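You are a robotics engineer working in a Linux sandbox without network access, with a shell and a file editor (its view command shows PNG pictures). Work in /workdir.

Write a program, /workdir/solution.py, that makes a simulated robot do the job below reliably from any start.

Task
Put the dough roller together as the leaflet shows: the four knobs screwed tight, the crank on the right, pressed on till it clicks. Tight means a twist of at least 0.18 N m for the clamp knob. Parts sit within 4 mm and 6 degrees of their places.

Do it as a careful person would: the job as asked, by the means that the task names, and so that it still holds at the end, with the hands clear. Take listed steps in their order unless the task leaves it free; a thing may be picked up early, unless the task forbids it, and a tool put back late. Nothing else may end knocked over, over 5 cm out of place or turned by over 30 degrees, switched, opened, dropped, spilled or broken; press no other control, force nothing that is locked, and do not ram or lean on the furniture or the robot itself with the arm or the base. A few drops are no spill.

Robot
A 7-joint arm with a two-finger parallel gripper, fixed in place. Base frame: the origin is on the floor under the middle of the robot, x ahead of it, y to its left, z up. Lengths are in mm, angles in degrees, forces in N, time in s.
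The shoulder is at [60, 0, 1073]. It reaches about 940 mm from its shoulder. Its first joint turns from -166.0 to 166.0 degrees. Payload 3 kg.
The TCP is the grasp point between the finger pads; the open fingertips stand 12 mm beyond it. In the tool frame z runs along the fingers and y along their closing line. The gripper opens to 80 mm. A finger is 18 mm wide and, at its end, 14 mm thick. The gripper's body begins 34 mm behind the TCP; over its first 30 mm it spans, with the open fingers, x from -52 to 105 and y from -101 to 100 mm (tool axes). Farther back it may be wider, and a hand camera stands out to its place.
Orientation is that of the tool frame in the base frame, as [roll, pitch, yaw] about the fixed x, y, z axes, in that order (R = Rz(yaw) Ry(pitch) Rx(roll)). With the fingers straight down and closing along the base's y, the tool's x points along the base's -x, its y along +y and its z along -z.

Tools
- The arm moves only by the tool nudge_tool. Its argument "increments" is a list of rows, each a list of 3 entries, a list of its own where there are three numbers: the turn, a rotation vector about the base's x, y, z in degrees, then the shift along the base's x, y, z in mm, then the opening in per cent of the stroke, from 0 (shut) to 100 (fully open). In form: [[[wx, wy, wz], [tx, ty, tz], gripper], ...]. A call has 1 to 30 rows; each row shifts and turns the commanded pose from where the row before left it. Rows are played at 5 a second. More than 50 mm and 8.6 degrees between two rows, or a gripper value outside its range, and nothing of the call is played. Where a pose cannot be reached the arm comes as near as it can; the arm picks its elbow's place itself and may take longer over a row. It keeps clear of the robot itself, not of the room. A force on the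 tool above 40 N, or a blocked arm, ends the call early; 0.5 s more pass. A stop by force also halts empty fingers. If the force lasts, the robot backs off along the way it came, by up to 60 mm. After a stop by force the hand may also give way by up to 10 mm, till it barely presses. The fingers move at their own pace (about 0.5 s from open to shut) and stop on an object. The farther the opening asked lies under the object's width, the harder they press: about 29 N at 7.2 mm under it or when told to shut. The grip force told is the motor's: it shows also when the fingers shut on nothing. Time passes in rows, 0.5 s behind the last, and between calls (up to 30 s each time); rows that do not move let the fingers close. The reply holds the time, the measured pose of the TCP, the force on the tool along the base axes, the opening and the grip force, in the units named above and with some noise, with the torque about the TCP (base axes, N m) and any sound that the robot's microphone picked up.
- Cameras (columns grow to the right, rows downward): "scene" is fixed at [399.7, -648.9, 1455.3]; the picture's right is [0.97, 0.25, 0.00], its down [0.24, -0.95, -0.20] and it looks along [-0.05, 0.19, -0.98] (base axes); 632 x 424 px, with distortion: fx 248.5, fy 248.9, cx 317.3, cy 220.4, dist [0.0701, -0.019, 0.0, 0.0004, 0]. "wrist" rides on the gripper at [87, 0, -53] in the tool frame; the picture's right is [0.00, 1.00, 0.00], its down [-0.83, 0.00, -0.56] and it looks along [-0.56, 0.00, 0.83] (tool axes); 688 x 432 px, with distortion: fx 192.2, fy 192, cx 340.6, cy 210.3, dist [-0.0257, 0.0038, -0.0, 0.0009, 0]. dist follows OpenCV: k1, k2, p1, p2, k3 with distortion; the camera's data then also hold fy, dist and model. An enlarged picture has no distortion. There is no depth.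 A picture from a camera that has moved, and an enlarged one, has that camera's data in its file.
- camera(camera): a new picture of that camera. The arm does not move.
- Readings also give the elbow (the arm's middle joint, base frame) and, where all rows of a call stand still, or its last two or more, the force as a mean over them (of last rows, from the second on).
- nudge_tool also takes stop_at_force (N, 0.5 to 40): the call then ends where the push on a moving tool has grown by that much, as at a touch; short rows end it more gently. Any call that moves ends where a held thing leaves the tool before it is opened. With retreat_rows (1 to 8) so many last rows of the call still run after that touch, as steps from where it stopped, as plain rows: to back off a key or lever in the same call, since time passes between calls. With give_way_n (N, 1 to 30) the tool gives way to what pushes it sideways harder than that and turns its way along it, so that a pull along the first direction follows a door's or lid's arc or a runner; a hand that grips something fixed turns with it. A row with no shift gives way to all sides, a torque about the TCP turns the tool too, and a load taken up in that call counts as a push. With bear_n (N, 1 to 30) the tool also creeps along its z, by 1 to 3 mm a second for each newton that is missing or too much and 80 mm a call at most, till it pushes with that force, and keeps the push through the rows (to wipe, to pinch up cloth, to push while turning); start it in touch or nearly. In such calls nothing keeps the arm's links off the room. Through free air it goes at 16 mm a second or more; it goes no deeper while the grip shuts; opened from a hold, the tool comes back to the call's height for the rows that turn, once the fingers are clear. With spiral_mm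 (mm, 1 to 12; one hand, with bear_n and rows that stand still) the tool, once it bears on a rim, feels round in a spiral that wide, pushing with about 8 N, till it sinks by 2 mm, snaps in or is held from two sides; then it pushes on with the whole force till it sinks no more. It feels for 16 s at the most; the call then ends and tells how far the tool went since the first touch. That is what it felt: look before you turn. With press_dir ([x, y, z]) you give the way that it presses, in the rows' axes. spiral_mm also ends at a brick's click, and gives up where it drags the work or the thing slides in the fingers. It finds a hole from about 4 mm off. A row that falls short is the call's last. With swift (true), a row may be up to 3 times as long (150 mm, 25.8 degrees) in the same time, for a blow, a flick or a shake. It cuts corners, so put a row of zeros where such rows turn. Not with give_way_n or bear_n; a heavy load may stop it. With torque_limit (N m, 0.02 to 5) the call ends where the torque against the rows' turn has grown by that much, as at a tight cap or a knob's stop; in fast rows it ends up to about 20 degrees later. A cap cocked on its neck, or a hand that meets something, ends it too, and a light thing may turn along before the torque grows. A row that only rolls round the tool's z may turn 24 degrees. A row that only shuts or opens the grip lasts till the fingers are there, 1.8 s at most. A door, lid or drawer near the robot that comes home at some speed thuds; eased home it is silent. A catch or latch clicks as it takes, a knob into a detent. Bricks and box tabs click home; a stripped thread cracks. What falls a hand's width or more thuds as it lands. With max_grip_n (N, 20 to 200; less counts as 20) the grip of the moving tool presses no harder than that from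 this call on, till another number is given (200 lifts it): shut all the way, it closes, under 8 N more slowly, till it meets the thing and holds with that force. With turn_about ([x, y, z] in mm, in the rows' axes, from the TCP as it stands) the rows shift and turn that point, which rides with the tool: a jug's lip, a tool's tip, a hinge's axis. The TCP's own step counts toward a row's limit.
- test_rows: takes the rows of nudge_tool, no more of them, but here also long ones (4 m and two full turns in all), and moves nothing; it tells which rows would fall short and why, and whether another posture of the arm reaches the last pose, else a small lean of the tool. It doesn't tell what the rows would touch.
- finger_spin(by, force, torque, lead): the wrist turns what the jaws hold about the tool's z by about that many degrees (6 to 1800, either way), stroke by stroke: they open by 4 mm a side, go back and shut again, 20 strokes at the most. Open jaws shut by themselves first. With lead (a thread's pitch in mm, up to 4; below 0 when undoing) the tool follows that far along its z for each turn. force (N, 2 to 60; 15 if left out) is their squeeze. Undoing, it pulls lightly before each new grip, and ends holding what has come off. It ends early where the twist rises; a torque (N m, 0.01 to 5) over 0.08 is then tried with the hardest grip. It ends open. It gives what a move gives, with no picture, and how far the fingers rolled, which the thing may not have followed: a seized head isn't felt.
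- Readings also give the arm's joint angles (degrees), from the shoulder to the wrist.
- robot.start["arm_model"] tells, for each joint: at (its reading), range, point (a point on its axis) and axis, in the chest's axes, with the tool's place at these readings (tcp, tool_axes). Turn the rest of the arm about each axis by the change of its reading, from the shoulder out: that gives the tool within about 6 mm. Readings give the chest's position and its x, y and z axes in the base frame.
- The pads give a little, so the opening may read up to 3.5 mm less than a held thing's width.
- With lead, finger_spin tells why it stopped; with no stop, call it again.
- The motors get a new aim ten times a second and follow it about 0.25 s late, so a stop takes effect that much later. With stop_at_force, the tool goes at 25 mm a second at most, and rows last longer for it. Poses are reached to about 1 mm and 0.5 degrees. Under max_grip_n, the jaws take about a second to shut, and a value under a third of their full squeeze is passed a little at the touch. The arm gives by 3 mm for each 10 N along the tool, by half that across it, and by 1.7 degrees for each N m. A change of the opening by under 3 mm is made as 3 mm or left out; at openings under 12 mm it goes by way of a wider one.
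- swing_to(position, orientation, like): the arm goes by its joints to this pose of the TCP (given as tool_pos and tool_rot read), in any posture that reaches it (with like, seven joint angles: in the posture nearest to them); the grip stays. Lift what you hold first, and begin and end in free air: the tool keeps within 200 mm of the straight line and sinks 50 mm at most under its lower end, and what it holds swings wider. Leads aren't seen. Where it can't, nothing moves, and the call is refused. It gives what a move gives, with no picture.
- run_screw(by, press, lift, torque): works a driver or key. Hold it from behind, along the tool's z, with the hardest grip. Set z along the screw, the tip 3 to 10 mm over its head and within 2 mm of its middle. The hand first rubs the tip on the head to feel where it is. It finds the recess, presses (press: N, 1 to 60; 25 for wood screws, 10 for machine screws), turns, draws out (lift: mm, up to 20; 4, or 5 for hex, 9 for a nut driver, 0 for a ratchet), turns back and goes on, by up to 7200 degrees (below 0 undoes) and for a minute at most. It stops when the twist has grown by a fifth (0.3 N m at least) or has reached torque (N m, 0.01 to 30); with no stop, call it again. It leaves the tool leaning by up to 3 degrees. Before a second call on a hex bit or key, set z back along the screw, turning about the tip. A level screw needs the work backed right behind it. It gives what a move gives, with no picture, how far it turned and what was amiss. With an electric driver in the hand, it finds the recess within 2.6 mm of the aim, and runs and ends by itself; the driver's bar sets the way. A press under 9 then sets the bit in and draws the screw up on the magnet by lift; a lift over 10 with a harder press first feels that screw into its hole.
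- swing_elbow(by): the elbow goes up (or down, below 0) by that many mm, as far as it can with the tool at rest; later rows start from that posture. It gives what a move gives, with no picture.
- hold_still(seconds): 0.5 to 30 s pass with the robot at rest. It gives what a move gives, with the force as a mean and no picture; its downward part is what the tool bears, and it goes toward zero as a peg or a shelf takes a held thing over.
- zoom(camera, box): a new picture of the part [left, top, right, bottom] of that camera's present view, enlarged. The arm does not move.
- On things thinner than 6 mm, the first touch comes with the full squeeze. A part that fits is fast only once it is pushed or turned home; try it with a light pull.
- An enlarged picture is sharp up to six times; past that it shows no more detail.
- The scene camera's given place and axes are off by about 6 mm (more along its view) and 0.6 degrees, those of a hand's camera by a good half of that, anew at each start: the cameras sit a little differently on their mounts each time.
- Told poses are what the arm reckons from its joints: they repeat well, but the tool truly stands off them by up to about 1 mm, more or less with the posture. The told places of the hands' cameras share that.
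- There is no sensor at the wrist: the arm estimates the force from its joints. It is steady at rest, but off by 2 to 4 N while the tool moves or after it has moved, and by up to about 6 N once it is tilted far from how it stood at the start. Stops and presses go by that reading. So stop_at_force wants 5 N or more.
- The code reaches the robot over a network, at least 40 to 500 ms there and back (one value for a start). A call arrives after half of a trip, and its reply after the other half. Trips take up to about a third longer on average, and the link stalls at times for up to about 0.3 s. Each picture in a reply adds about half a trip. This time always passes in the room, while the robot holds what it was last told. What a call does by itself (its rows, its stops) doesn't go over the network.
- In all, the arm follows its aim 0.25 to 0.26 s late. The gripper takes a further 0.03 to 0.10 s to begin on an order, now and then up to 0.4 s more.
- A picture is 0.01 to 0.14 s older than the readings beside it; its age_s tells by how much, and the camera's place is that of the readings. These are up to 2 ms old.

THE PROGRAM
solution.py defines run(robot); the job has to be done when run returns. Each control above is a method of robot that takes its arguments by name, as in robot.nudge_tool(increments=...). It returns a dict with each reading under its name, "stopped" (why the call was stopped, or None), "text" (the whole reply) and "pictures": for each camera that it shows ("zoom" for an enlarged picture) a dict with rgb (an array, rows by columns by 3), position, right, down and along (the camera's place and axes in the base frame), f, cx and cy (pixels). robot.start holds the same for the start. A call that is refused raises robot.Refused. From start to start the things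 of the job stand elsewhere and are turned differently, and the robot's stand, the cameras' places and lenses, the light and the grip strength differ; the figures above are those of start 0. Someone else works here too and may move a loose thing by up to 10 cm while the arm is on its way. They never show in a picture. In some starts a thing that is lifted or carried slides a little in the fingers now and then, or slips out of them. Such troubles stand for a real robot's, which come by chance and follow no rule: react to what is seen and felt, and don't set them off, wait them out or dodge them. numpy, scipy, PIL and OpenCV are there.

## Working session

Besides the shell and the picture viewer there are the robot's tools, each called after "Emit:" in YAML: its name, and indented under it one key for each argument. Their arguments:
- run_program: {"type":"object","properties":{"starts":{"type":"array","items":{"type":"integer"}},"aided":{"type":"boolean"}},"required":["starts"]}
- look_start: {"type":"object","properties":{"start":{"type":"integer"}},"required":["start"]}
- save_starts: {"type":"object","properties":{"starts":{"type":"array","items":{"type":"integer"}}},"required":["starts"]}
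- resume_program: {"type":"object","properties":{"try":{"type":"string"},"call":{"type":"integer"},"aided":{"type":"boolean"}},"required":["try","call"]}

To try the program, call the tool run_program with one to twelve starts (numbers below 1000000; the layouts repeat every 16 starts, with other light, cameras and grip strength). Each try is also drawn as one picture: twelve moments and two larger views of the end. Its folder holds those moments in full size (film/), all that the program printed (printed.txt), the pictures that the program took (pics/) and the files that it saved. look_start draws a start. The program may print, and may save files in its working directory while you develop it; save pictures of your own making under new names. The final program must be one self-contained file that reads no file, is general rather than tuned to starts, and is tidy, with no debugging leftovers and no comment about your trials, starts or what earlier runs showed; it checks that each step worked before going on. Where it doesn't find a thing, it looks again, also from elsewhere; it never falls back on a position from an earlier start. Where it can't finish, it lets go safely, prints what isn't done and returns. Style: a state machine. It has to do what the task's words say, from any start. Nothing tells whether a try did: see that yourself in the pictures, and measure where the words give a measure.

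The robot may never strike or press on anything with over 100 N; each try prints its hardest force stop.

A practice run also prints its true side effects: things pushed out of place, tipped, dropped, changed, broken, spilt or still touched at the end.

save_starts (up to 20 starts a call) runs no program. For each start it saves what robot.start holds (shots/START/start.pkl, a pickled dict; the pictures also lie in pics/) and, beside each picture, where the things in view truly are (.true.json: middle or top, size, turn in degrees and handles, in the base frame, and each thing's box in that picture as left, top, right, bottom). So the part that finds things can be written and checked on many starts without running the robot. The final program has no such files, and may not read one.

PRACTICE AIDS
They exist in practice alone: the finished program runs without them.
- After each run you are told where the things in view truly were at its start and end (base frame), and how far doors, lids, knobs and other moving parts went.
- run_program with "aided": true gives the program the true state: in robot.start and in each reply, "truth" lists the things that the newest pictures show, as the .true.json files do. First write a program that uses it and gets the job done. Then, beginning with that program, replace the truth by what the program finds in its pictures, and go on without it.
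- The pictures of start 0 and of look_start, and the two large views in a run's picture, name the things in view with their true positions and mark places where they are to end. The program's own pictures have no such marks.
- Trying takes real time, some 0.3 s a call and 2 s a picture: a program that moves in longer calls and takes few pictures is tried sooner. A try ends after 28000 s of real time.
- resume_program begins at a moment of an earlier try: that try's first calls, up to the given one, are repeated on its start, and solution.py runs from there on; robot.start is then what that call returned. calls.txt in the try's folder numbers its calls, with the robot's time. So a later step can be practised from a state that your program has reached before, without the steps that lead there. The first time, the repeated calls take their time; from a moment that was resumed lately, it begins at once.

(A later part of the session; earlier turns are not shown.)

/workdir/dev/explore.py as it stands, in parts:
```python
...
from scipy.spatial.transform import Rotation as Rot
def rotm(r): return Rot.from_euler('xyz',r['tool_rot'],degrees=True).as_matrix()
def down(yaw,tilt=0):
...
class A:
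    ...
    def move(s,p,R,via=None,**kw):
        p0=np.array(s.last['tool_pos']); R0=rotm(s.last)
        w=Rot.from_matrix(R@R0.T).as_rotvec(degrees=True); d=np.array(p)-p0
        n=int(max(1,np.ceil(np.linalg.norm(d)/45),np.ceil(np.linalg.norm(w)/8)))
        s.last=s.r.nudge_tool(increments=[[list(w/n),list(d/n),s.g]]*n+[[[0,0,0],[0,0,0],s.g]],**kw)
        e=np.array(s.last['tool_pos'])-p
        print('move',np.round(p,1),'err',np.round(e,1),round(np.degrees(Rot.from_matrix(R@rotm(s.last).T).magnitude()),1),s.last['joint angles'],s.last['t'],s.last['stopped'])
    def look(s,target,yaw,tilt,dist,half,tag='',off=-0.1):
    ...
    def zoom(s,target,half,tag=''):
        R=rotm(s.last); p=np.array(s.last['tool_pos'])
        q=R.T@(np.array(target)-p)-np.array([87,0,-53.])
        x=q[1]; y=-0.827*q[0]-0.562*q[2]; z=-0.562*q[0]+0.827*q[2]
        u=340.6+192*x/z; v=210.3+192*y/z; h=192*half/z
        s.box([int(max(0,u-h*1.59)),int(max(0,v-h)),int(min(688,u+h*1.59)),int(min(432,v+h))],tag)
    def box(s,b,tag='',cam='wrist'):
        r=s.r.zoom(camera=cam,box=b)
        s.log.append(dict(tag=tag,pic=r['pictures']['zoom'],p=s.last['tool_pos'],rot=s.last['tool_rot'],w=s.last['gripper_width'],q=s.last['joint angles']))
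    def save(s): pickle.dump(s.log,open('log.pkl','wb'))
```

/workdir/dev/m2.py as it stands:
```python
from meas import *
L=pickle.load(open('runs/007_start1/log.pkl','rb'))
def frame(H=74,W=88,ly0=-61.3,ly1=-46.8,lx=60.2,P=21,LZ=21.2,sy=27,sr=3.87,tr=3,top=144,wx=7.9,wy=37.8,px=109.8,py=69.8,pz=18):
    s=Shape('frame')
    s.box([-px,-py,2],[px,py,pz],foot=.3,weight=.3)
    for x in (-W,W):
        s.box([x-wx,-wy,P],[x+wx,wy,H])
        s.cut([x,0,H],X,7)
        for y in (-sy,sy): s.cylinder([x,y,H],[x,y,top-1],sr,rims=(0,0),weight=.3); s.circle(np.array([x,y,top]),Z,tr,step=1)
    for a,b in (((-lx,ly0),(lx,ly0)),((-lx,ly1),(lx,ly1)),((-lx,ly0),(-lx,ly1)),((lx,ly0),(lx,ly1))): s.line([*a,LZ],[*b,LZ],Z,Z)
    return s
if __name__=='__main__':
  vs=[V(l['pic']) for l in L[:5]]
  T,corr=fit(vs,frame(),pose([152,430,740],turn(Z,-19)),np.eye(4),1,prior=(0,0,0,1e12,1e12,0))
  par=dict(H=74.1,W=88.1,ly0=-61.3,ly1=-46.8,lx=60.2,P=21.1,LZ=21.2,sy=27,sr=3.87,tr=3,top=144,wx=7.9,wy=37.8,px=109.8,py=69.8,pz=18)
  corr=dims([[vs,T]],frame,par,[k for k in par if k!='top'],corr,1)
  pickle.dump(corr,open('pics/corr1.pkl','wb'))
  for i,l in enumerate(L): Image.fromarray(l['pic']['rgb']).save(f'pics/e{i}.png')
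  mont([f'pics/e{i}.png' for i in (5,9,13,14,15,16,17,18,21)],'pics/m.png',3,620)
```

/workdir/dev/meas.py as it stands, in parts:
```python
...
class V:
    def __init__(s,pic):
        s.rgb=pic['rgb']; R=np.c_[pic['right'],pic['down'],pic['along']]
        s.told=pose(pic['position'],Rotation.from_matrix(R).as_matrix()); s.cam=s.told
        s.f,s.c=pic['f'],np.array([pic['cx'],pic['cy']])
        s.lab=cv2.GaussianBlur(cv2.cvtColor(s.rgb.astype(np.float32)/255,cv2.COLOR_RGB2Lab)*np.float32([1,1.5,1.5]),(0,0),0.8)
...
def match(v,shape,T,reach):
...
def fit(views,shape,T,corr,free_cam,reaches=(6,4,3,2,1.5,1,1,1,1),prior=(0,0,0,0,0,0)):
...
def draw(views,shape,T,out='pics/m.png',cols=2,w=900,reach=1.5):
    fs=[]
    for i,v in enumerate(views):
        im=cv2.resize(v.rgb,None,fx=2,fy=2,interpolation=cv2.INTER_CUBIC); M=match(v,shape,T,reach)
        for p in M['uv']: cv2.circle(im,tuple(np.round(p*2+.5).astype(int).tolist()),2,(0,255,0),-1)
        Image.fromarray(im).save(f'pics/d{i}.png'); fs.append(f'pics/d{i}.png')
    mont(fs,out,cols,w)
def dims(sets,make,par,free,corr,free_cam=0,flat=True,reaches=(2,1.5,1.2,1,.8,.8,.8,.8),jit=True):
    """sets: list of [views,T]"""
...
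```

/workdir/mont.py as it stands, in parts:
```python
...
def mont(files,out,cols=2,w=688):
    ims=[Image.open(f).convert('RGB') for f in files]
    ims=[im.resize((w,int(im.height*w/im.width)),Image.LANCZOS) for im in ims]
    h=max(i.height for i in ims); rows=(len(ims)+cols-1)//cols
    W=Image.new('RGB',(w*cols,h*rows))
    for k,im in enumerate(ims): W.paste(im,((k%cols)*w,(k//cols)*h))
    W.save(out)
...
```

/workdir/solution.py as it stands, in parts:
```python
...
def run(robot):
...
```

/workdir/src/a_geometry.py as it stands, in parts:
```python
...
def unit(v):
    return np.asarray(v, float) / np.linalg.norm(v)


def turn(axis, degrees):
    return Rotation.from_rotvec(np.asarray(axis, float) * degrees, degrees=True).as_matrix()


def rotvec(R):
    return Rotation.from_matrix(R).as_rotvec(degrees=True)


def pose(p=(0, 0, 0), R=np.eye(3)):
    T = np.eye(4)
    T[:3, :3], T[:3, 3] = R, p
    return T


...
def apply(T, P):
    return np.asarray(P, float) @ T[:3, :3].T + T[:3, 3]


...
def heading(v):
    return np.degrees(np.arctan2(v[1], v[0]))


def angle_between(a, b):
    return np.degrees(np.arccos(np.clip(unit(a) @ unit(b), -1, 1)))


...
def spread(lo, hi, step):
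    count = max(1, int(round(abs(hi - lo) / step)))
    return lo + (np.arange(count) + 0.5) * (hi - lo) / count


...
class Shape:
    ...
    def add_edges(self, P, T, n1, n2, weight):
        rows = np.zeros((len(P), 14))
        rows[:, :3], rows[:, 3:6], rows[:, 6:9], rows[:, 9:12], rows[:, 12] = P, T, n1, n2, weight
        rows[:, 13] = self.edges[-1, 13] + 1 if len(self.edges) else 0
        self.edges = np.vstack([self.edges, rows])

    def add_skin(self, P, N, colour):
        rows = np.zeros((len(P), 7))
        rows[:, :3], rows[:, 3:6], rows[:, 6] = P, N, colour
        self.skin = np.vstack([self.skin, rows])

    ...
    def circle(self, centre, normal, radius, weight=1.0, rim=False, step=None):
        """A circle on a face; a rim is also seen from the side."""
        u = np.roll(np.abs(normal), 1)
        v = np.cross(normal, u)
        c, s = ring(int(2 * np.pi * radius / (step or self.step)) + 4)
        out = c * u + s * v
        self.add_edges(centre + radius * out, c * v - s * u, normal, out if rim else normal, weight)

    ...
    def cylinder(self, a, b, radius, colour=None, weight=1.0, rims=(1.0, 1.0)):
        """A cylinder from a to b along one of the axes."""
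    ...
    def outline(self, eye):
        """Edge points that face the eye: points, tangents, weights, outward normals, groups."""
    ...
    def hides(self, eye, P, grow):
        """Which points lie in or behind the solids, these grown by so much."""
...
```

View /workdir/pics/m.png

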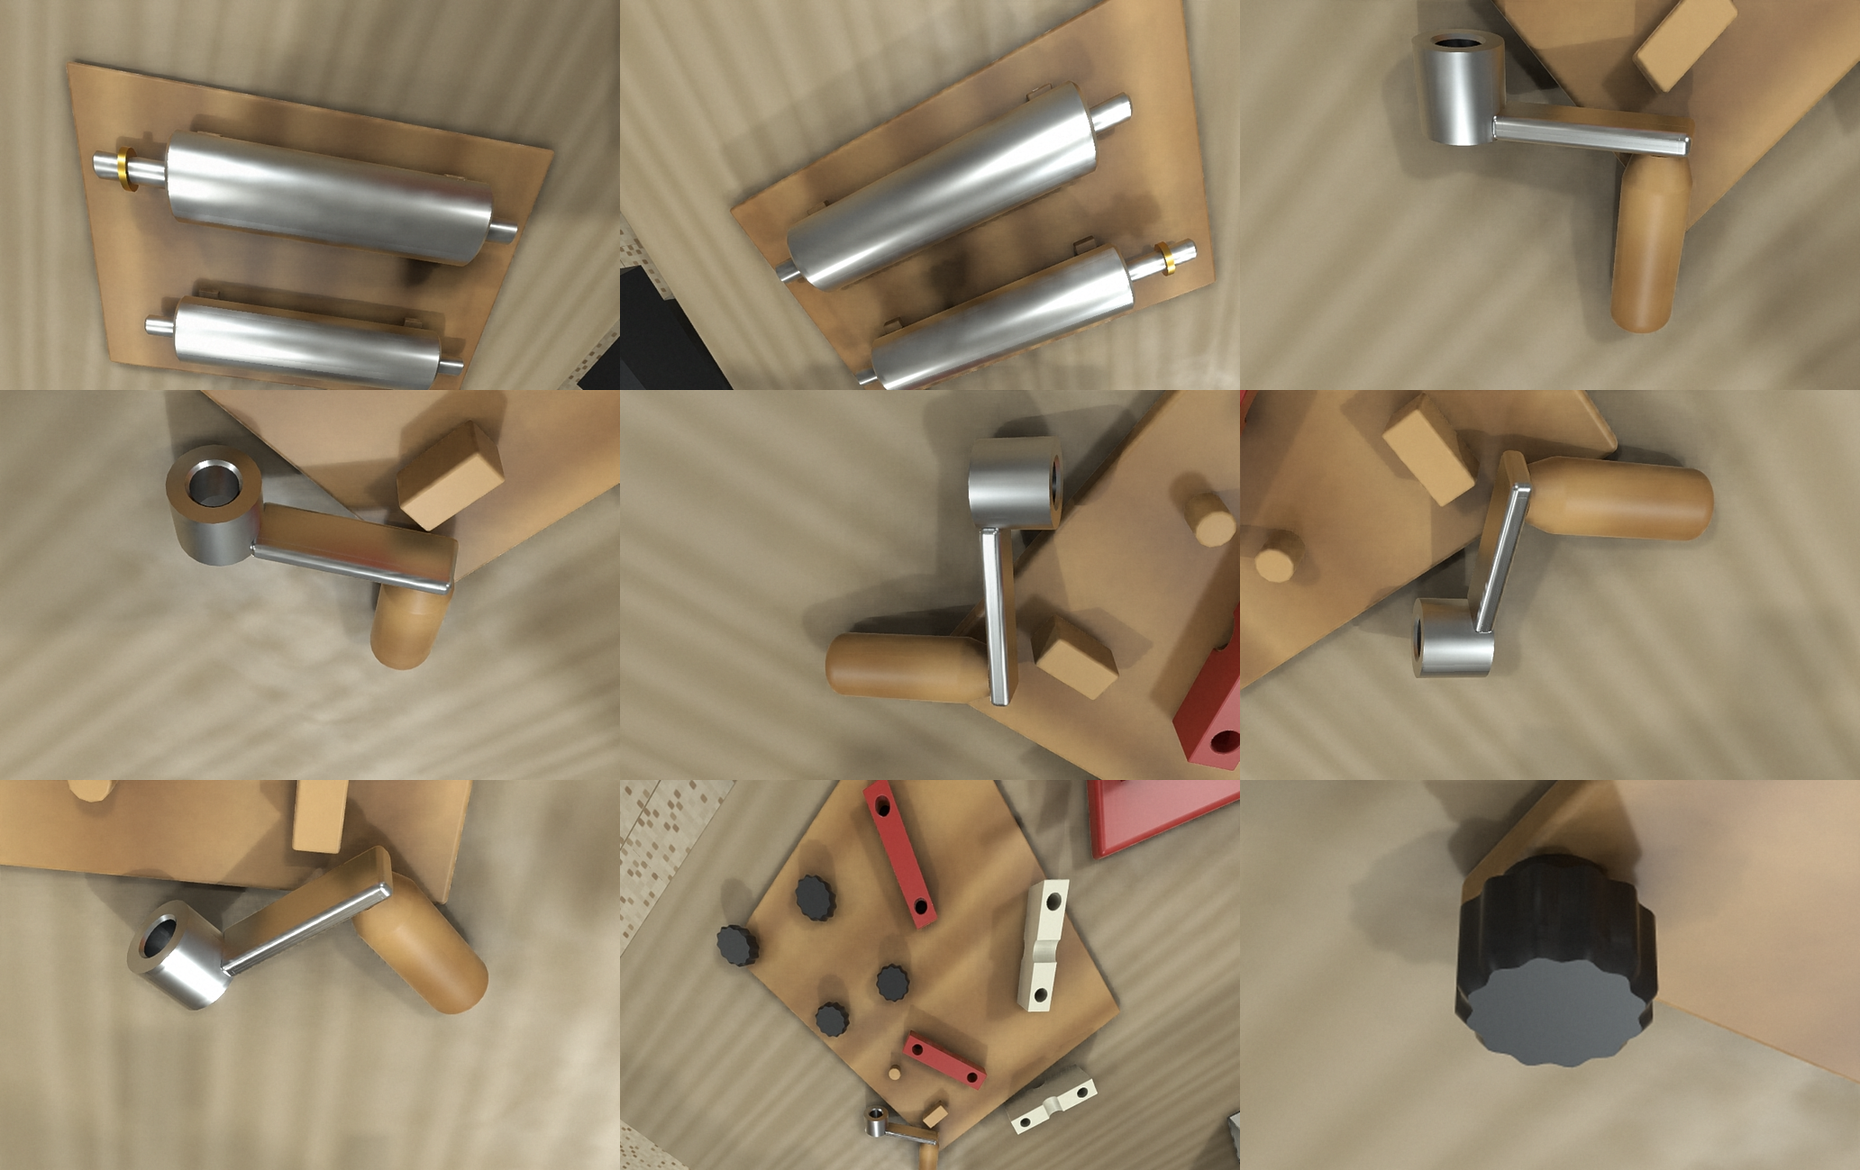

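```bash
cd /workdir && cat > dev/m3.py <<'EOF'
from m2 import *
vs=[V(l['pic']) for l in L[:5]]
T,corr=fit(vs,frame(H=74.5),pose([152,430,740],turn(Z,-19)),np.eye(4),1,prior=(0,0,0,1e12,1e12,0))
def drive(b,r,sr,e0,e1,c0,c1,cr,ch,collar=True):
    s=Shape('r',2)
    s.cylinder([-b+ch,0,0],[b-ch,0,0],r)
    s.cylinder([-e0,0,0],[-b,0,0],sr,rims=(1,0))
    if collar:
        s.cylinder([b,0,0],[c0,0,0],sr,rims=(0,0)); s.cylinder([c0,0,0],[c1,0,0],cr); s.cylinder([c1,0,0],[e1,0,0],sr,rims=(0,1))
    else: s.cylinder([b,0,0],[e0,0,0],sr,rims=(0,1))
    return s
par=dict(b=79,r=20,sr=6,e0=98.5,e1=116,c0=99,c1=103,cr=10,ch=1.5); vs=[V(l['pic']) for l in L[5:9]]
ex=turn(Z,105)@X
T=fit(vs,drive(**par),pose(np.array([-149,499,768])-9*ex,turn(Z,105)),corr,0,prior=(0,0,0,1e9,1e9,0))[0]
sets=[[vs,T]]; dims(sets,drive,par,[k for k in par if k!='ch'],corr); draw(vs[::2],drive(**par),sets[0][1],'pics/m1.png',2,800)
def crank(hr,hl,a0,a1,aw,ae,L,gr,g0,g1,ge,er,sr):
    s=Shape('c',1.5)
    s.cylinder([0,0,0],[0,0,hl],hr); s.circle(np.zeros(3),-Z,sr)
    s.box([11,-aw,a0],[ae,aw,a1]); s.cylinder([L,0,g0],[L,0,g1],gr,rims=(0,0.01)); s.circle(np.array([L,0,ge]),Z,er,rim=True); s.cylinders.append((np.array([L,0,g1]),np.array([L,0,ge]),er))
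    return s
par=dict(hr=12,hl=22,a0=16.5,a1=21.5,aw=7.5,ae=64,L=56,gr=10,g0=31,g1=67,ge=71.5,er=7,sr=6.5)
vs=[V(l['pic']) for l in L[13:18]]
best=[]
for ax in (0,1):
  for sg in (1,-1):
    for roll in (0,180):
      h=turn(Z,45)@np.array([np.sin(np.radians(106)),0,np.cos(np.radians(106))])
      a=np.cross(Z,h)*sg; a=unit(a)
      for r in (-12,0,12):
        aa=turn(h,r)@a; R=np.c_[aa,np.cross(h,aa),h]; T=pose(np.array([532,549,752])-R@[27,0,36],R)
        if ax==0 and roll==0:
            T=fit(vs,crank(**par),T,corr,0)[0]; best.append((sum((match(v,crank(**par),T,1)['w']).sum() for v in vs),T))
T=max(best,key=lambda b:b[0])[1]
L6=pickle.load(open('runs/004_start6/log.pkl','rb')); c6=pickle.load(open('pics/corr6.pkl','rb'))
v6=[V(l['pic']) for l in L6[29:33]]
for v in v6: v.told=v.told@c6@inv(corr)
R=turn(Z,-45); T6=fit(v6,crank(**par),pose(np.array([235,-709,784])-R@[27,0,36],R),corr,0)[0]
sets=[[vs,T],[v6,T6]]; dims(sets,crank,par,list(par),corr,flat=False); draw([vs[1],vs[2]],crank(**par),sets[0][1],'pics/m2.png',2,800)
def board(px,py,pr,ph,bx,by,bw,bl,bh,t):
    s=Shape('b',2); s.box([-105,-125,0],[105,125,t],foot=.3); s.cylinder([px,py,t],[px,py,ph],pr); s.box([bx-bw,by-bl,t],[bx+bw,by+bl,bh]); return s
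vb=[V(l['pic']) for l in L[18:21]]
for v in vb+vs: v.cam=v.told@corr
Tb=pose([413,451,740],turn(Z,4))
def back(v,uv,z):
    d=v.cam[:3,:3]@np.r_[(np.array(uv)-v.c)/v.f,1]; return apply(inv(Tb),v.cam[:3,3]+d*(z-v.cam[2,3])/d[2])
k=688/620
p=back(vs[2],((1216-620)*k,(527-390)*k),760); b=back(vs[2],((1077-620)*k,(670-390)*k),762); print(p,b)
par=dict(px=p[0],py=p[1],pr=5,ph=20,bx=b[0],by=b[1],bw=11,bl=6,bh=22,t=8)
sets=[[vb+vs[1:4],Tb]]; dims(sets,board,par,list(par),corr,reaches=(4,3,2,2,1.5,1,1,1)); draw([vb[1],vs[2]],board(**par),sets[0][1],'pics/m3.png',2,800)
mont(['pics/m1.png','pics/m2.png','pics/m3.png'],'pics/m.png',1,1500)
EOF
python3 dev/m3.py | cut -c1-330
```

```text
pose [152.1  430.42 740.18] [  0.     0.   -18.56] corr [ 1.03  3.15 -4.11] [ 0.09  0.   -0.2 ] mad 0.147
pose [-146.19  489.68  768.03] [  0.    -0.   104.88] corr [ 1.03  3.15 -4.11] [ 0.09  0.   -0.2 ] mad 0.174
{'b': 77.82, 'r': 19.99, 'sr': 4.83, 'e0': 98.55, 'e1': 116.01, 'c0': 99.28, 'c1': 102.88, 'cr': 9.24, 'ch': 1.5} mad 0.077 corr [ 1.03  3.15 -4.11] [ 0.09  0.   -0.2 ]
 pose [-146.42  490.41  768.38] [  0.    -0.   104.88]
 view offsets rms [0.16 0.05 0.1  0.01 0.02 0.01]
pose [526.46 504.72 755.26] [ 96.83  -4.18 136.33] corr [ 1.03  3.15 -4.11] [ 0.09  0.   -0.2 ] mad 0.269
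pose [526.26 504.1  755.51] [101.86 -10.23 135.58] corr [ 1.03  3.15 -4.11] [ 0.09  0.   -0.2 ] mad 0.262
pose [526.22 504.06 755.64] [102.08 -10.23 135.54] corr [ 1.03  3.15 -4.11] [ 0.09  0.   -0.2 ] mad 0.26
pose [488.2  540.51 755.63] [-91.28  -0.77 -41.78] corr [ 1.03  3.15 -4.11] [ 0.09  0.   -0.2 ] mad 0.348
pose [488.5  540.6  756.12] [-89.49   3.93 -41.89] corr [ 1.03  3.15 -4.11] [ 0.09  0.   -0.2 ] mad 0.336
pose [489.22 540.4  759.48] [-90.75   9.43 -42.42] corr [ 1.03  3.15 -4.11] [ 0.09  0.   -0.2 ] mad 0.306
pose [ 215.   -689.54  748.25] [ -0.7    0.01 -45.68] corr [ 1.03  3.15 -4.11] [ 0.09  0.   -0.2 ] mad 0.227
{'hr': 11.97, 'hl': 20.53, 'a0': 14.29, 'a1': 18.97, 'aw': 7.26, 'ae': 63.64, 'L': 55.91, 'gr': 9.92, 'g0': 31.0, 'g1': 68.1, 'ge': 69.95, 'er': 9.01, 'sr': 7.19} mad 0.086 corr [ 1.03  3.15 -4.11] [ 0.09  0.   -0.2 ]
 pose [526.72 504.87 757.04] [105.96 -11.48 134.68]
 pose [ 215.19 -689.26  748.46] [  0.3    0.16 -44.97]
 view offsets rms [0.18 0.07 0.05 0.01 0.02 0.01]
[75.05500793 29.446144   20.        ] [74.57938783 85.91600261 22.        ]
{'px': 75.2, 'py': 30.01, 'pr': 5.11, 'ph': 18.54, 'bx': 75.27, 'by': 86.16, 'bw': 11.79, 'bl': 5.81, 'bh': 20.57, 't': 5.81} mad 0.069 corr [ 1.03  3.15 -4.11] [ 0.09  0.   -0.2 ]
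 pose [412.88 451.32 740.2 ] [ 0.   -0.    4.04]
 view offsets rms [0.25 0.27 0.25 0.04 0.03 0.01]
```

View /workdir/pics/m.png

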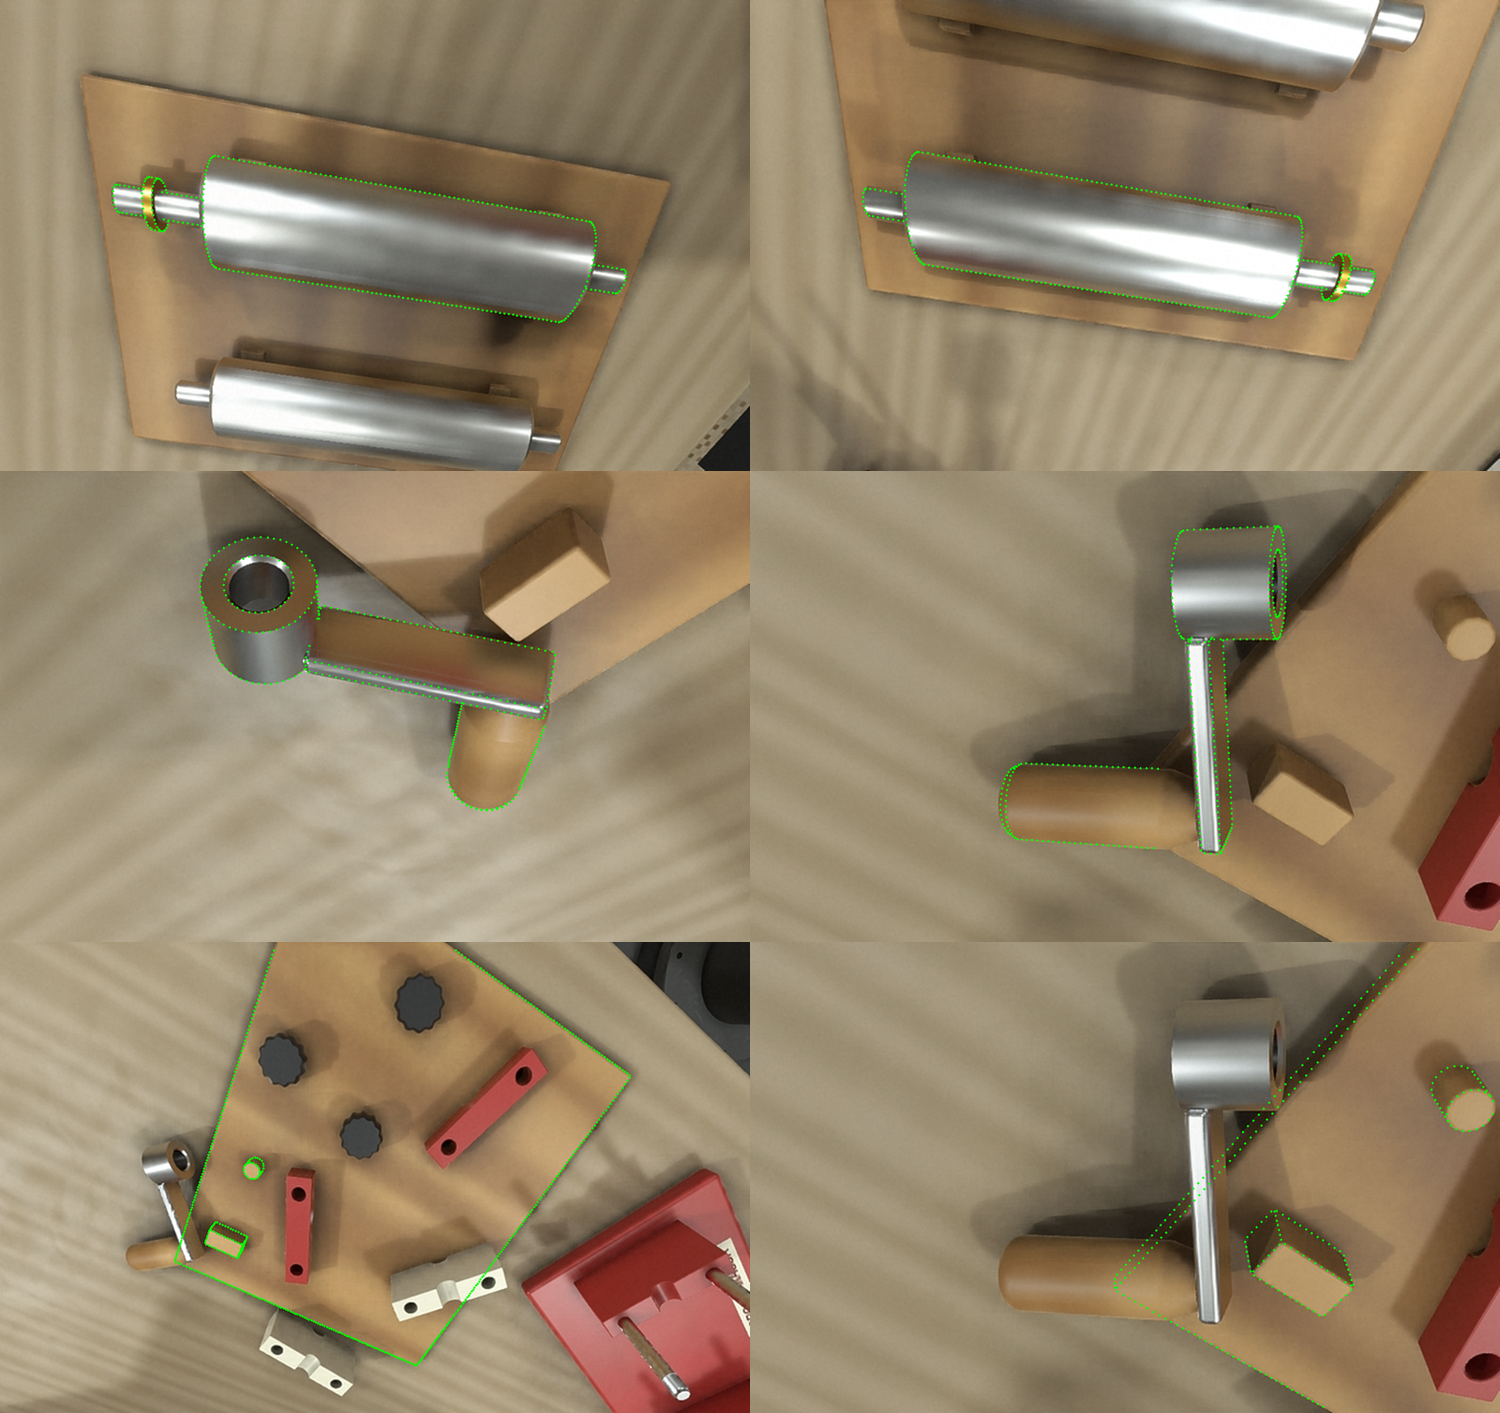

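```bash
cd /workdir && cat > src/b_parts.py <<'EOF'


# --------------------------------------------------------------------------
# The dough roller's parts and the things around them
# --------------------------------------------------------------------------

RED, CREAM, BLACK, STEEL, WOOD, BRASS, PAPER = range(7)

WALL_X, STUD_Y = 88.0, 27.0         # the studs stand at +-WALL_X, +-STUD_Y in the frame
SHAFT_Z, STUD_TOP = 74.5, 144.0     # heights over the frame's foot
TALL_H, TOP_H, KNOB_H = 42.0, 20.0, 20.0
BOARD_H = 8.0
COLLAR_X, SHAFT_END = 103.0, 117.0  # along the drive roller, from its middle
CRANK_THROW, HUB_LENGTH = 56.0, 20.3


def make_frame():
    """Origin under its middle, the label at -y, so that its right side is +x."""
    s = Shape("frame", 4.0)
    s.box((-109.8, -69.8, 2), (109.8, 69.8, 18.3), RED, weight=0.4, foot=0.15)
    s.boxes[0] = np.array([(-110, -70, 2.0), (110, 70, 18.3)])
    for x in (-WALL_X, WALL_X):
        s.box((x - 7.9, -37.8, 21.2), (x + 7.9, 37.8, SHAFT_Z), RED, foot=0.4)
        s.cut((x, 0, SHAFT_Z), X, 7.0)
        for y in (-STUD_Y, STUD_Y):
            s.cylinder((x, y, SHAFT_Z), (x, y, STUD_TOP - 1), 3.87, weight=0.3, rims=(0, 0))
            s.circle(np.array([x, y, STUD_TOP]), Z, 3.0, step=1.2)
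    label = (np.abs(s.skin[:, 0]) < 63) & (np.abs(s.skin[:, 1] + 54) < 11) & (s.skin[:, 5] > 0)
    s.skin = s.skin[~label]
    for y in (-59.5, -48.5):
        s.add_skin(np.c_[spread(-58, 58, 2.0), np.full((58, 2), (y, 21.3))], Z, CREAM)
    corners = [(-60.2, -61.3, 21.3), (60.2, -61.3, 21.3), (60.2, -46.8, 21.3), (-60.2, -46.8, 21.3)]
    for k in range(4):
        s.line(corners[k - 1], corners[k], Z, Z, 2.0)
    return s


def make_roller(name, drive):
    """Along x; the drive roller has its collar and its long end at +x."""
    s = Shape(name, 3.0)
    s.cylinder((-76.4, 0, 0), (76.4, 0, 0), 20.0, STEEL, rims=(2.0, 2.0))
    s.cylinder((-98.4, 0, 0), (-78, 0, 0), 6.0, STEEL, weight=0.4, rims=(2.0, 0))
    if drive:
        s.cylinder((78, 0, 0), (99.2, 0, 0), 6.0, STEEL, weight=0.4, rims=(0, 0))
        s.cylinder((99.2, 0, 0), (COLLAR_X, 0, 0), 9.6, BRASS, rims=(2.0, 2.0))
        s.cylinder((COLLAR_X, 0, 0), (SHAFT_END - 0.8, 0, 0), 6.0, STEEL, weight=0.4, rims=(0, 2.0))
    else:
        s.cylinder((78, 0, 0), (98.4, 0, 0), 6.0, STEEL, weight=0.4, rims=(0, 2.0))
    return s


def make_block(name, height, colour, grooves):
    """Origin in its middle, its length along y; grooves tells on which of its z faces they run."""
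    s, h = Shape(name, 2.5), height / 2 - 0.1
    s.box((-7.9, -37.85, -h), (7.9, 37.85, h), colour)
    for side in grooves:
        s.cut((0, 0, side * h), X, 7.0)
        a = np.radians(spread(0, 180, 22.5))[:, None]
        for face in (-1, 1):
            s.line((-7.9, face * 6.5, side * h), (7.9, face * 6.5, side * h), side * Z, side * Z, 0.7)
            s.add_edges(face * 7.9 * X + side * h * Z + 6.4 * (np.cos(a) * Y - side * np.sin(a) * Z),
                        np.sin(a) * Y + side * np.cos(a) * Z, face * X, face * X, 1.0)
    for y in (-STUD_Y, STUD_Y):
        on_face = np.abs(s.skin[:, 5]) > 0.5
        s.skin[on_face & (np.hypot(s.skin[:, 0], s.skin[:, 1] - y) < 5.8), 6] = -1
        for side in (-1, 1):
            s.circle(np.array([0, y, side * h]), side * Z, 4.6, 1.5, step=1.8)
    return s


def make_knob():
    """Origin in its middle; the threaded hole opens towards -z."""
    s = Shape("knob", 1.6)
    s.cylinder((0, 0, -4.5), (0, 0, 8.5), 12.5, BLACK, rims=(0.6, 0.6))
    s.cylinder((0, 0, -10), (0, 0, -4.5), 8.5, BLACK, weight=0.3, rims=(0.3, 0))
    s.circle(10 * Z, Z, 11.3)
    s.circle(-10 * Z, -Z, 4.2)
    return s


def make_crank():
    """Origin in the socket's mouth, z along hub and handle, x along the arm."""
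    s = Shape("crank", 2.0)
    s.cylinder((0, 0, 0), (0, 0, HUB_LENGTH), 12.0, STEEL)
    s.circle(np.zeros(3), -Z, 7.0, 0.5)
    s.box((11, -7.3, 14.2), (63.7, 7.3, 19.0), STEEL)
    s.cylinder((CRANK_THROW, 0, 30), (CRANK_THROW, 0, 68), 9.95, WOOD, rims=(0, 0))
    s.cylinder((CRANK_THROW, 0, 68), (CRANK_THROW, 0, 70.5), 8.6, WOOD, weight=0, rims=(0, 0.6))
    s.cylinder((CRANK_THROW, 0, 19), (CRANK_THROW, 0, 30), 8.0, WOOD, weight=0, rims=(0, 0))
    return s


def make_board():
    """The parts board with the peg and the rest for the crank."""
    s = Shape("board", 6.0)
    s.box((-105, -125, 0), (105, 125, BOARD_H - 0.5), WOOD, foot=0.3)
    s.step = 1.5
    s.cylinder((75, 30, BOARD_H), (75, 30, 20), 5.0, rims=(0, 1.0))
    s.box((63, 80, BOARD_H), (87, 92, 22), foot=0)
    return s


def make_hand(opening):
    """The gripper in the tool frame."""
    s, y = Shape("hand"), opening / 2
    for lo, hi in (((-9, y, -9), (9, y + 14.5, 12)), ((-10, y + 5, -24), (10, y + 22, -9)),
                   ((-10.5, y, -34), (10.5, y + 26.5, -24))):
        s.boxes += [np.array([lo, hi]), np.array([hi, lo]) * (1, -1, 1)]
    s.boxes = [np.sort(b, axis=0) for b in s.boxes]
    for lo, hi in (((-20, -102, -55), (20, 102, -34)), ((-27, -104, -80), (27, 104, -55)),
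                   ((-32, -104, -145), (32, 104, -80)), ((-54, -24, -92), (-25, 24, -47))):
        s.boxes.append(np.array([lo, hi], float))
    return s


FRAME = make_frame()
DRIVE, PLAIN = make_roller("drive roller", True), make_roller("plain roller", False)
TALL = make_block("tall block", TALL_H, CREAM, (-1, 1))
TOP = make_block("top block", TOP_H, RED, (-1,))
KNOB, CRANK, BOARD = make_knob(), make_crank(), make_board()
EOF
cat > src/c_vision.py <<'EOF'


# --------------------------------------------------------------------------
# Pictures, and fitting shapes to the edges in them
# --------------------------------------------------------------------------

def camera_pose(picture):
    axes = np.c_[picture["right"], picture["down"], picture["along"]]
    return pose(picture["position"], Rotation.from_matrix(axes).as_matrix())


def sample(image, uv):
    uv = np.asarray(uv, np.float32)
    return cv2.remap(image, uv[..., 0], uv[..., 1], cv2.INTER_LINEAR, borderMode=cv2.BORDER_REPLICATE)


class View:
    """A picture without distortion. cover lists (shape, pose) of what rides with the camera."""

    def __init__(self, picture, correction=np.eye(4), tool=None, cover=()):
        self.rgb, self.tool, self.cover = picture["rgb"], tool, list(cover)
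        self.told = camera_pose(picture)
        self.cam = self.told @ correction
        self.f, self.centre = picture["f"], np.array([picture["cx"], picture["cy"]])
        lab = cv2.cvtColor(self.rgb.astype(np.float32) / 255, cv2.COLOR_RGB2Lab)
        self.lab = cv2.GaussianBlur(lab * np.float32([1, 1.6, 1.6]), (0, 0), 0.8)

    @property
    def eye(self):
        return self.cam[:3, 3]

    def project(self, P):
        q = apply(inv(self.cam), P)
        depth = np.maximum(q[..., 2], 1.0)
        return self.centre + self.f * q[..., :2] / depth[..., None], depth

    def on_plane(self, uv, height):
        rays = np.c_[(np.atleast_2d(uv) - self.centre) / self.f, np.ones(len(np.atleast_2d(uv)))]
        rays = rays @ self.cam[:3, :3].T
        return self.eye + rays * ((height - self.eye[2]) / np.minimum(rays[:, 2], -1e-3))[:, None]

    def shows(self, P, others=(), border=4):
        """Which points lie in the picture and behind none of the other things."""
        uv = self.project(P)[0]
        seen = ((uv > border) & (uv < np.array(self.rgb.shape[1::-1]) - border - 1)).all(1)
        for shape, T in [*self.cover, *others]:
            back = inv(T)
            seen[seen] = ~shape.hides(apply(back, self.eye), apply(back, P[seen]), 0.6)
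        return seen


class Edges:
    """The edge points of a posed shape that a view shows."""

    def __init__(self, view, shape, T, others=()):
        eye = apply(inv(T), view.eye)
        E = shape.outline(eye)
        E = E[~shape.hides(eye, E[:, :3], -0.5)]
        self.all_weight = E[:, 6].sum()
        E = E[view.shows(apply(T, E[:, :3]), others)]
        self.view, self.P, self.weight = view, apply(T, E[:, :3]), E[:, 6]
        self.uv, self.depth = view.project(self.P)
        t = view.project(self.P + 0.1 * E[:, 3:6] @ T[:3, :3].T)[0] - self.uv
        length = np.linalg.norm(t, axis=1) + 1e-9
        self.weight = self.weight * np.clip(length * self.depth / (0.07 * view.f), 0.1, 1)
        self.tangent = t / length[:, None]
        self.normal = self.tangent[:, ::-1] * (-1, 1)
        self.mm = self.depth / view.f       # the size of a pixel

    def search(self, reach):
        """The way to the best edge within reach (mm), across each point, and its strength (0 to 1)."""
        if not len(self.P):
            return np.zeros(0), np.zeros(0)
        span = max(2.5, reach / self.mm.mean())
        s = np.arange(-np.ceil(span) - 1, np.ceil(span) + 1.1, 0.5)
        line = self.uv[:, None] + s[:, None] * self.normal[:, None]
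        profile = sum(sample(self.view.lab, line + k * self.tangent[:, None]) for k in (-1.5, 0, 1.5)) / 3
        step, s = np.linalg.norm(profile[:, 4:] - profile[:, :-4], axis=2), s[3:-3]
        a, b, c = step[:, :-2], step[:, 1:-1], step[:, 2:]
        merit = ((b >= c) & (b > a)) * np.sqrt(b) * np.exp(-0.7 * (s / span) ** 2)
        rows, best = np.arange(len(merit)), merit.argmax(1)
        a, b, c = a[rows, best], b[rows, best], c[rows, best]
        found = merit[rows, best] > 0
        offset = s[best] + 0.25 * (a - c) / np.minimum(a - 2 * b + c, -1e-6)
        return np.where(found, offset, 0) * self.mm, found * np.clip((b - 1.5) / 5, 0, 1)

    def directions(self):
        """For each point the direction in space whose component moves it across its edge."""
        q = apply(inv(self.view.cam), self.P)
        return np.c_[self.normal, -(self.normal * q[:, :2]).sum(1) / self.depth] @ self.view.cam[:3, :3].T


def robust_step(J, r, weight, scale, stiffness, offset):
    d = np.zeros(J.shape[1])
    for _ in range(5):
        w = weight / (1 + ((r - J @ d) / scale) ** 2) ** 2
        d = np.linalg.solve(J.T @ (J * w[:, None]) + stiffness, J.T @ (w * r) - stiffness @ offset)
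    return d


def stiffness_of(sigmas, axes=np.eye(3)):
    """From how far a pose may be off: three sigmas in mm, three in degrees, along the given axes."""
    k = np.diag(1 / np.r_[sigmas[:3], np.radians(sigmas[3:])] ** 2)
    both = np.kron(np.eye(2), axes)
    return both @ k @ both.T


def moved(T, d):
    return pose(T[:3, 3] + d[:3], Rotation.from_rotvec(d[3:6]).as_matrix() @ T[:3, :3])


def difference(T, start):
    return np.r_[T[:3, 3] - start[:3, 3], np.radians(rotvec(T[:3, :3] @ start[:3, :3].T))]


def fit(shape, start, views, stiffness, others=(), reaches=(4, 3, 2, 1.2, 0.8, 0.8)):
    """Moves a shape from start until its edges lie on those in the views."""
    T = start
    for reach in reaches:
        J, r, w = [], [], []
        for view in views:
            e = Edges(view, shape, T, others)
            offset, strength = e.search(reach)
            m = e.directions()
            J.append(np.c_[m, np.cross(e.P - T[:3, 3], m)])
            r.append(offset)
            w.append(strength * e.weight / (0.6 + 2 * e.mm ** 2))
        if not sum(map(len, r)):
            break
        T = moved(T, robust_step(np.vstack(J), np.concatenate(r), np.concatenate(w), 0.4 * reach + 0.1,
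                                 stiffness, difference(T, start)))
    return T


def edge_support(shape, T, views, others=()):
    """The share of the edges in view that the pictures bear out, and the share that is in view."""
    hit = seen = total = 1e-6
    for view in views:
        e = Edges(view, shape, T, others)
        offset, strength = e.search(1.0)
        hit += (e.weight * strength * np.exp(-0.5 * (offset / (0.3 + 0.7 * e.mm)) ** 2)).sum()
        seen, total = seen + e.weight.sum(), total + e.all_weight
    return hit / (seen + 1e-3), seen / (total + 1e-3)


def calibrate(views, T, correction):
    """Finds how the hand's camera sits on its mount, from views of the frame; also the frame's pose."""
    start, stiffness = T, np.zeros((12, 12))
    stiffness[:6, :6] = stiffness_of((20, 20, 20, 0.002, 0.002, 10))
    stiffness[6:, 6:] = stiffness_of((5, 5, 5, 0.5, 0.5, 0.5))
    for reach in (7, 6, 5, 4, 3, 2, 1.5, 1, 1, 1):
        J, r, w = [], [], []
        for view in views:
            view.cam = view.told @ correction
            e = Edges(view, FRAME, T)
            offset, strength = e.search(reach)
            m, axes = e.directions(), view.cam[:3, :3]
            J.append(np.c_[m, np.cross(e.P - T[:3, 3], m), -m @ axes, -np.cross(e.P - view.eye, m) @ axes])
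            r.append(offset)
            w.append(strength * e.weight)
        d = robust_step(np.vstack(J), np.concatenate(r), np.concatenate(w), 0.4 * reach + 0.1, stiffness,
                        np.r_[difference(T, start), difference(correction, np.eye(4))])
        T, correction = moved(T, d), correction @ moved(np.eye(4), d[6:])
    for view in views:
        view.cam = view.told @ correction
    return T, correction
EOF
cat > src/d_arm.py <<'EOF'


# --------------------------------------------------------------------------
# The arm
# --------------------------------------------------------------------------

UPPER_ARM, FOREARM = np.array([82.5, 0, 316]), np.array([-82.5, 0, 384])
WRIST_TO_TCP = np.array([-88.0, 0, 207])
STROKE = 80.0


def pointing_down(yaw, tilt=0.0):
    """Tool axes with the camera looking towards yaw; tilt lifts the camera and draws the fingers back."""
    return turn(Z, yaw) @ np.diag([-1.0, 1, -1]) @ turn(Y, tilt)


class Arm:
    def __init__(self, robot):
        self.robot = robot
        model = robot.start["arm_model"]
        self.shoulder = np.add(robot.start["chest position"], model["point"][0])
        self.limits = np.array(model["range"])
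        self.take(robot.start)
        self.opening = self.width
        picture = robot.start["pictures"]["wrist"]
        self.mount = inv(self.tool) @ camera_pose(picture)
        self.lens, self.correction = picture, np.eye(4)

    def take(self, reply):
        self.reply = reply
        self.tool = pose(reply["tool_pos"], Rotation.from_euler("xyz", reply["tool_rot"], degrees=True).as_matrix())
        self.joints, self.width = np.array(reply["joint angles"]), reply["gripper_width"]
        self.force = np.array(reply["contact_force"])
        return reply

    def azimuth(self, p):
        return heading(p - self.shoulder)

    def links(self, q):
        """The wrist's middle and the tool's pose at these joint angles."""
        R = turn(Z, q[0]) @ turn(Y, q[1]) @ turn(Z, q[2])
        elbow = self.shoulder + R @ UPPER_ARM
        R = R @ turn(Y, q[3])
        wrist = elbow + R @ FOREARM
        R = R @ turn(Z, q[4]) @ turn(Y, q[5])
        return wrist, pose(wrist + R @ WRIST_TO_TCP, R @ turn(Z, q[6]))

    def posture(self, T, near=None):
        """Easy joint angles for a tool pose and how awkward they are, or (None, inf) if out of reach."""
        q7 = np.radians(np.tile(np.arange(self.limits[6, 0] + 6, self.limits[6, 1] - 5, 4.0), 2))
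        branch = np.repeat([1, -1], len(q7) // 2)
        c, s, z6 = np.cos(q7)[:, None], np.sin(q7)[:, None], T[:3, 2]
        x6, y6 = c * T[:3, 0] - s * T[:3, 1], s * T[:3, 0] + c * T[:3, 1]
        d = T[:3, 3] - WRIST_TO_TCP[2] * z6 - WRIST_TO_TCP[0] * x6 - self.shoulder
        a, b = np.linalg.norm(UPPER_ARM), np.linalg.norm(FOREARM)
        bend = ((d * d).sum(1) - a * a - b * b) / (2 * a * b)
        if bend.min() > 0.98:
            return None, np.inf
        q4 = np.arccos(np.clip(bend, -1, 1)) + np.radians(angle_between(UPPER_ARM, FOREARM))
        c, s = np.cos(q4), np.sin(q4)
        vx = c * UPPER_ARM[0] - s * UPPER_ARM[2] + FOREARM[0]
        vz = s * UPPER_ARM[0] + c * UPPER_ARM[2] + FOREARM[2]
        dx, dz = (d * x6).sum(1), d @ z6
        lean = vz / np.hypot(dx, dz)
        q6 = np.arctan2(-dx, dz) + branch * np.arccos(np.clip(lean, -1, 1))
        z4 = np.cos(q6)[:, None] * z6 - np.sin(q6)[:, None] * x6
        x4 = (d - vz[:, None] * z4) / vx[:, None]
        y4 = np.cross(z4, x4)
        q5 = np.arctan2(-(y6 * x4).sum(1), (y6 * y4).sum(1))
        z3 = c[:, None] * z4 - s[:, None] * x4
        ahead = np.where((z3[:, :2] * d[:, :2]).sum(1) >= 0, 1, -1)
        q1, q2 = np.arctan2(ahead * z3[:, 1], ahead * z3[:, 0]), ahead * np.arccos(np.clip(z3[:, 2], -1, 1))
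        y2 = np.c_[-np.sin(q1), np.cos(q1), 0 * q1]
        q3 = np.arctan2((np.cross(y2, y4) * z3).sum(1), (y2 * y4).sum(1))
        q = np.degrees(np.c_[q1, q2, q3, q4, q5, (q6 + np.pi / 2) % (2 * np.pi) - np.pi / 2, q7])
        room = np.minimum(q - self.limits[:, 0], self.limits[:, 1] - q)
        room[:, 3] = np.minimum(room[:, 3], q[:, 3] - 33)
        cost = (np.clip(1 - room / 25, 0, None) ** 2).sum(1) * 3 + (q[:, 2] / 70) ** 2 + (q[:, 4] / 120) ** 2
        cost[(bend > 0.98) | (np.abs(lean) > 1) | (room.min(1) < 5) | (y4[:, 2] ** 2 > 0.6)] = np.inf
        best = np.argmin(cost if near is None else cost + (((q - near) / 40) ** 2).sum(1))
        return (q[best], cost[best]) if np.isfinite(cost[best]) else (None, np.inf)

    def row(self, turn_by=(0, 0, 0), shift=(0, 0, 0)):
        return [list(map(float, turn_by)), list(map(float, shift)), float(np.clip(self.opening / STROKE * 100, 0, 100))]

    def play(self, rows, **options):
        return self.take(self.robot.nudge_tool(increments=rows, **options))

    def line(self, T, step=40.0, rest=0, **options):
        """Goes straight to T; true if nothing stopped it."""
        d = difference(T, self.tool)
        shift, spin = d[:3], np.degrees(d[3:])
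        count = int(np.clip(np.ceil(max(np.linalg.norm(shift) / step, np.linalg.norm(spin) / 8)), 1, 30 - rest))
        return not self.play([self.row(spin / count, shift / count)] * count + [self.row()] * rest, **options)["stopped"]

    def settle(self, T, within=0.25):
        """Takes out what is left of the way to T."""
        for _ in range(3):
            d = difference(T, self.tool)
            if np.linalg.norm(d[:3]) < within and np.degrees(np.linalg.norm(d[3:])) < within:
                break
            self.line(T, rest=1)

    def swing(self, T, q):
        angles = Rotation.from_matrix(T[:3, :3]).as_euler("xyz", degrees=True)
        reply = self.robot.swing_to(position=T[:3, 3].tolist(), orientation=angles.tolist(), like=q.tolist())
        return not self.take(reply)["stopped"]

    def grip(self, opening, **options):
        self.opening = opening
        self.play([self.row()] * 2, **options)

    def look(self, P, margin=12.0, cover=()):
        """An enlarged picture from the hand's camera that takes in the points P."""
        q = apply(inv(self.tool @ self.mount @ self.correction), P)
        depth = np.maximum(q[:, 2:], 20)
        uv = self.lens["f"] * q[:, :2] / depth
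        uv *= 1 + self.lens["dist"][0] * np.minimum((uv ** 2).sum(1, keepdims=True) / self.lens["f"] ** 2, 4)
        uv += (self.lens["cx"], self.lens["cy"])
        size = np.array(self.lens["rgb"].shape[1::-1])
        pad = margin * self.lens["f"] / depth
        lo, hi = np.clip((uv - pad).min(0), 0, size), np.clip((uv + pad).max(0), 0, size)
        half = size / 2 * np.clip(((hi - lo) / size).max(), 1 / 6, 1)
        middle = np.clip((lo + hi) / 2, half, size - half)
        box = np.clip(np.round(np.r_[middle - half, middle + half]), 0, np.r_[size, size])
        picture = self.robot.zoom(camera="wrist", box=box.astype(int).tolist())["pictures"]["zoom"]
        tool = camera_pose(picture) @ inv(self.mount)
        riders = [(make_hand(self.width), np.eye(4)), *cover]
        return View(picture, self.correction, tool, [(shape, tool @ T) for shape, T in riders])
EOF
cat > build.py <<'EOF'
"""build.py [extra.py ...]: concatenates src/*.py (and extras) into solution.py; core.py is without extras"""
import sys,glob
core=''.join(open(f).read() for f in sorted(glob.glob('/workdir/src/[a-z]_*.py')))
open('/workdir/dev/core.py','w').write(core)
open('/workdir/solution.py','w').write(core+''.join('\n\n'+open(f).read() for f in sys.argv[1:]))
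EOF
python3 build.py; cat > dev/t_ik.py <<'EOF'
from core import *
import pickle,time
class R: start=pickle.load(open('shots/5/start.pkl','rb'))
a=Arm(R); print(a.links(a.joints)[1].round(3),a.tool.round(3),a.mount.round(3),a.lens.keys())
t=time.time()
for p,Rm in (([500,100,800],pointing_down(0)),([850,0,765],pointing_down(0)),([840,0,765],pointing_down(180)),([600,0,900],pointing_down(90,70)),([600,0,900],pointing_down(90,90)),([600,0,900],pointing_down(180,90)),([400,0,900],pointing_down(0,70)),([500,0,900],pointing_down(-135,0)),([900,0,765],pointing_down(0,-20))):
    q,c=a.posture(pose(p,Rm)); print(p,None if q is None else (q.round(),round(c,2),np.abs(a.links(q)[1]-pose(p,Rm)).max().round(6)))
print(time.time()-t)
EOF
python3 dev/t_ik.py
```

```text
[[-1.00000e+00 -2.00000e-03 -0.00000e+00  4.30481e+02]
 [-2.00000e-03  1.00000e+00  1.00000e-03 -1.97358e+02]
 [ 0.00000e+00  1.00000e-03 -1.00000e+00  1.00313e+03]
 [ 0.00000e+00  0.00000e+00  0.00000e+00  1.00000e+00]] [[-1.0000e+00 -2.0000e-03 -0.0000e+00  4.3000e+02]
 [-2.0000e-03  1.0000e+00  2.0000e-03 -1.9740e+02]
 [ 0.0000e+00  2.0000e-03 -1.0000e+00  1.0029e+03]
 [ 0.0000e+00  0.0000e+00  0.0000e+00  1.0000e+00]] [[-1.0000e-03 -8.2700e-01 -5.6300e-01  8.4502e+01]
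 [ 1.0000e+00 -1.0000e-03 -1.0000e-03 -1.0630e+00]
 [ 0.0000e+00 -5.6300e-01  8.2700e-01 -5.1102e+01]
 [ 0.0000e+00  0.0000e+00  0.0000e+00  1.0000e+00]] dict_keys(['position', 'right', 'down', 'along', 'f', 'cx', 'cy', 'fy', 'dist', 'model', 'age_s', 'rgb'])
[500, 100, 800] (array([ 12.,  17.,   0., 146.,  -0.,  17.,  13.]), np.float64(0.0), np.float64(0.0))
[850, 0, 765] (array([-1., 73.,  3., 46., -3., 61.,  1.]), np.float64(0.69), np.float64(0.0))
[840, 0, 765] (array([  -1.,   69.,    2.,   54.,   -3.,   57., -179.]), np.float64(0.08), np.float64(0.0))
[600, 0, 900] (array([ 28.,  30., -10., 115., -60.,  81., -35.]), np.float64(0.27), np.float64(0.0))
[600, 0, 900] (array([ 31.,  41., -10., 109., -66.,  97., -31.]), np.float64(0.32), np.float64(0.0))
[600, 0, 900] (array([  81.,   57.,  -64.,  148., -157.,   68.,   45.]), np.float64(4.2), np.float64(0.0))
[400, 0, 900] (array([ -3.,  27.,   3., 118.,  -1., 105.,   1.]), np.float64(0.0), np.float64(0.0))
[500, 0, 900] (array([ 92.,  38., -88., 145.,  54.,  49.,  97.]), np.float64(1.84), np.float64(0.0))
[900, 0, 765] (array([-1., 73.,  2., 53., -2., 34.,  1.]), np.float64(0.14), np.float64(0.0))
0.004705190658569336
```

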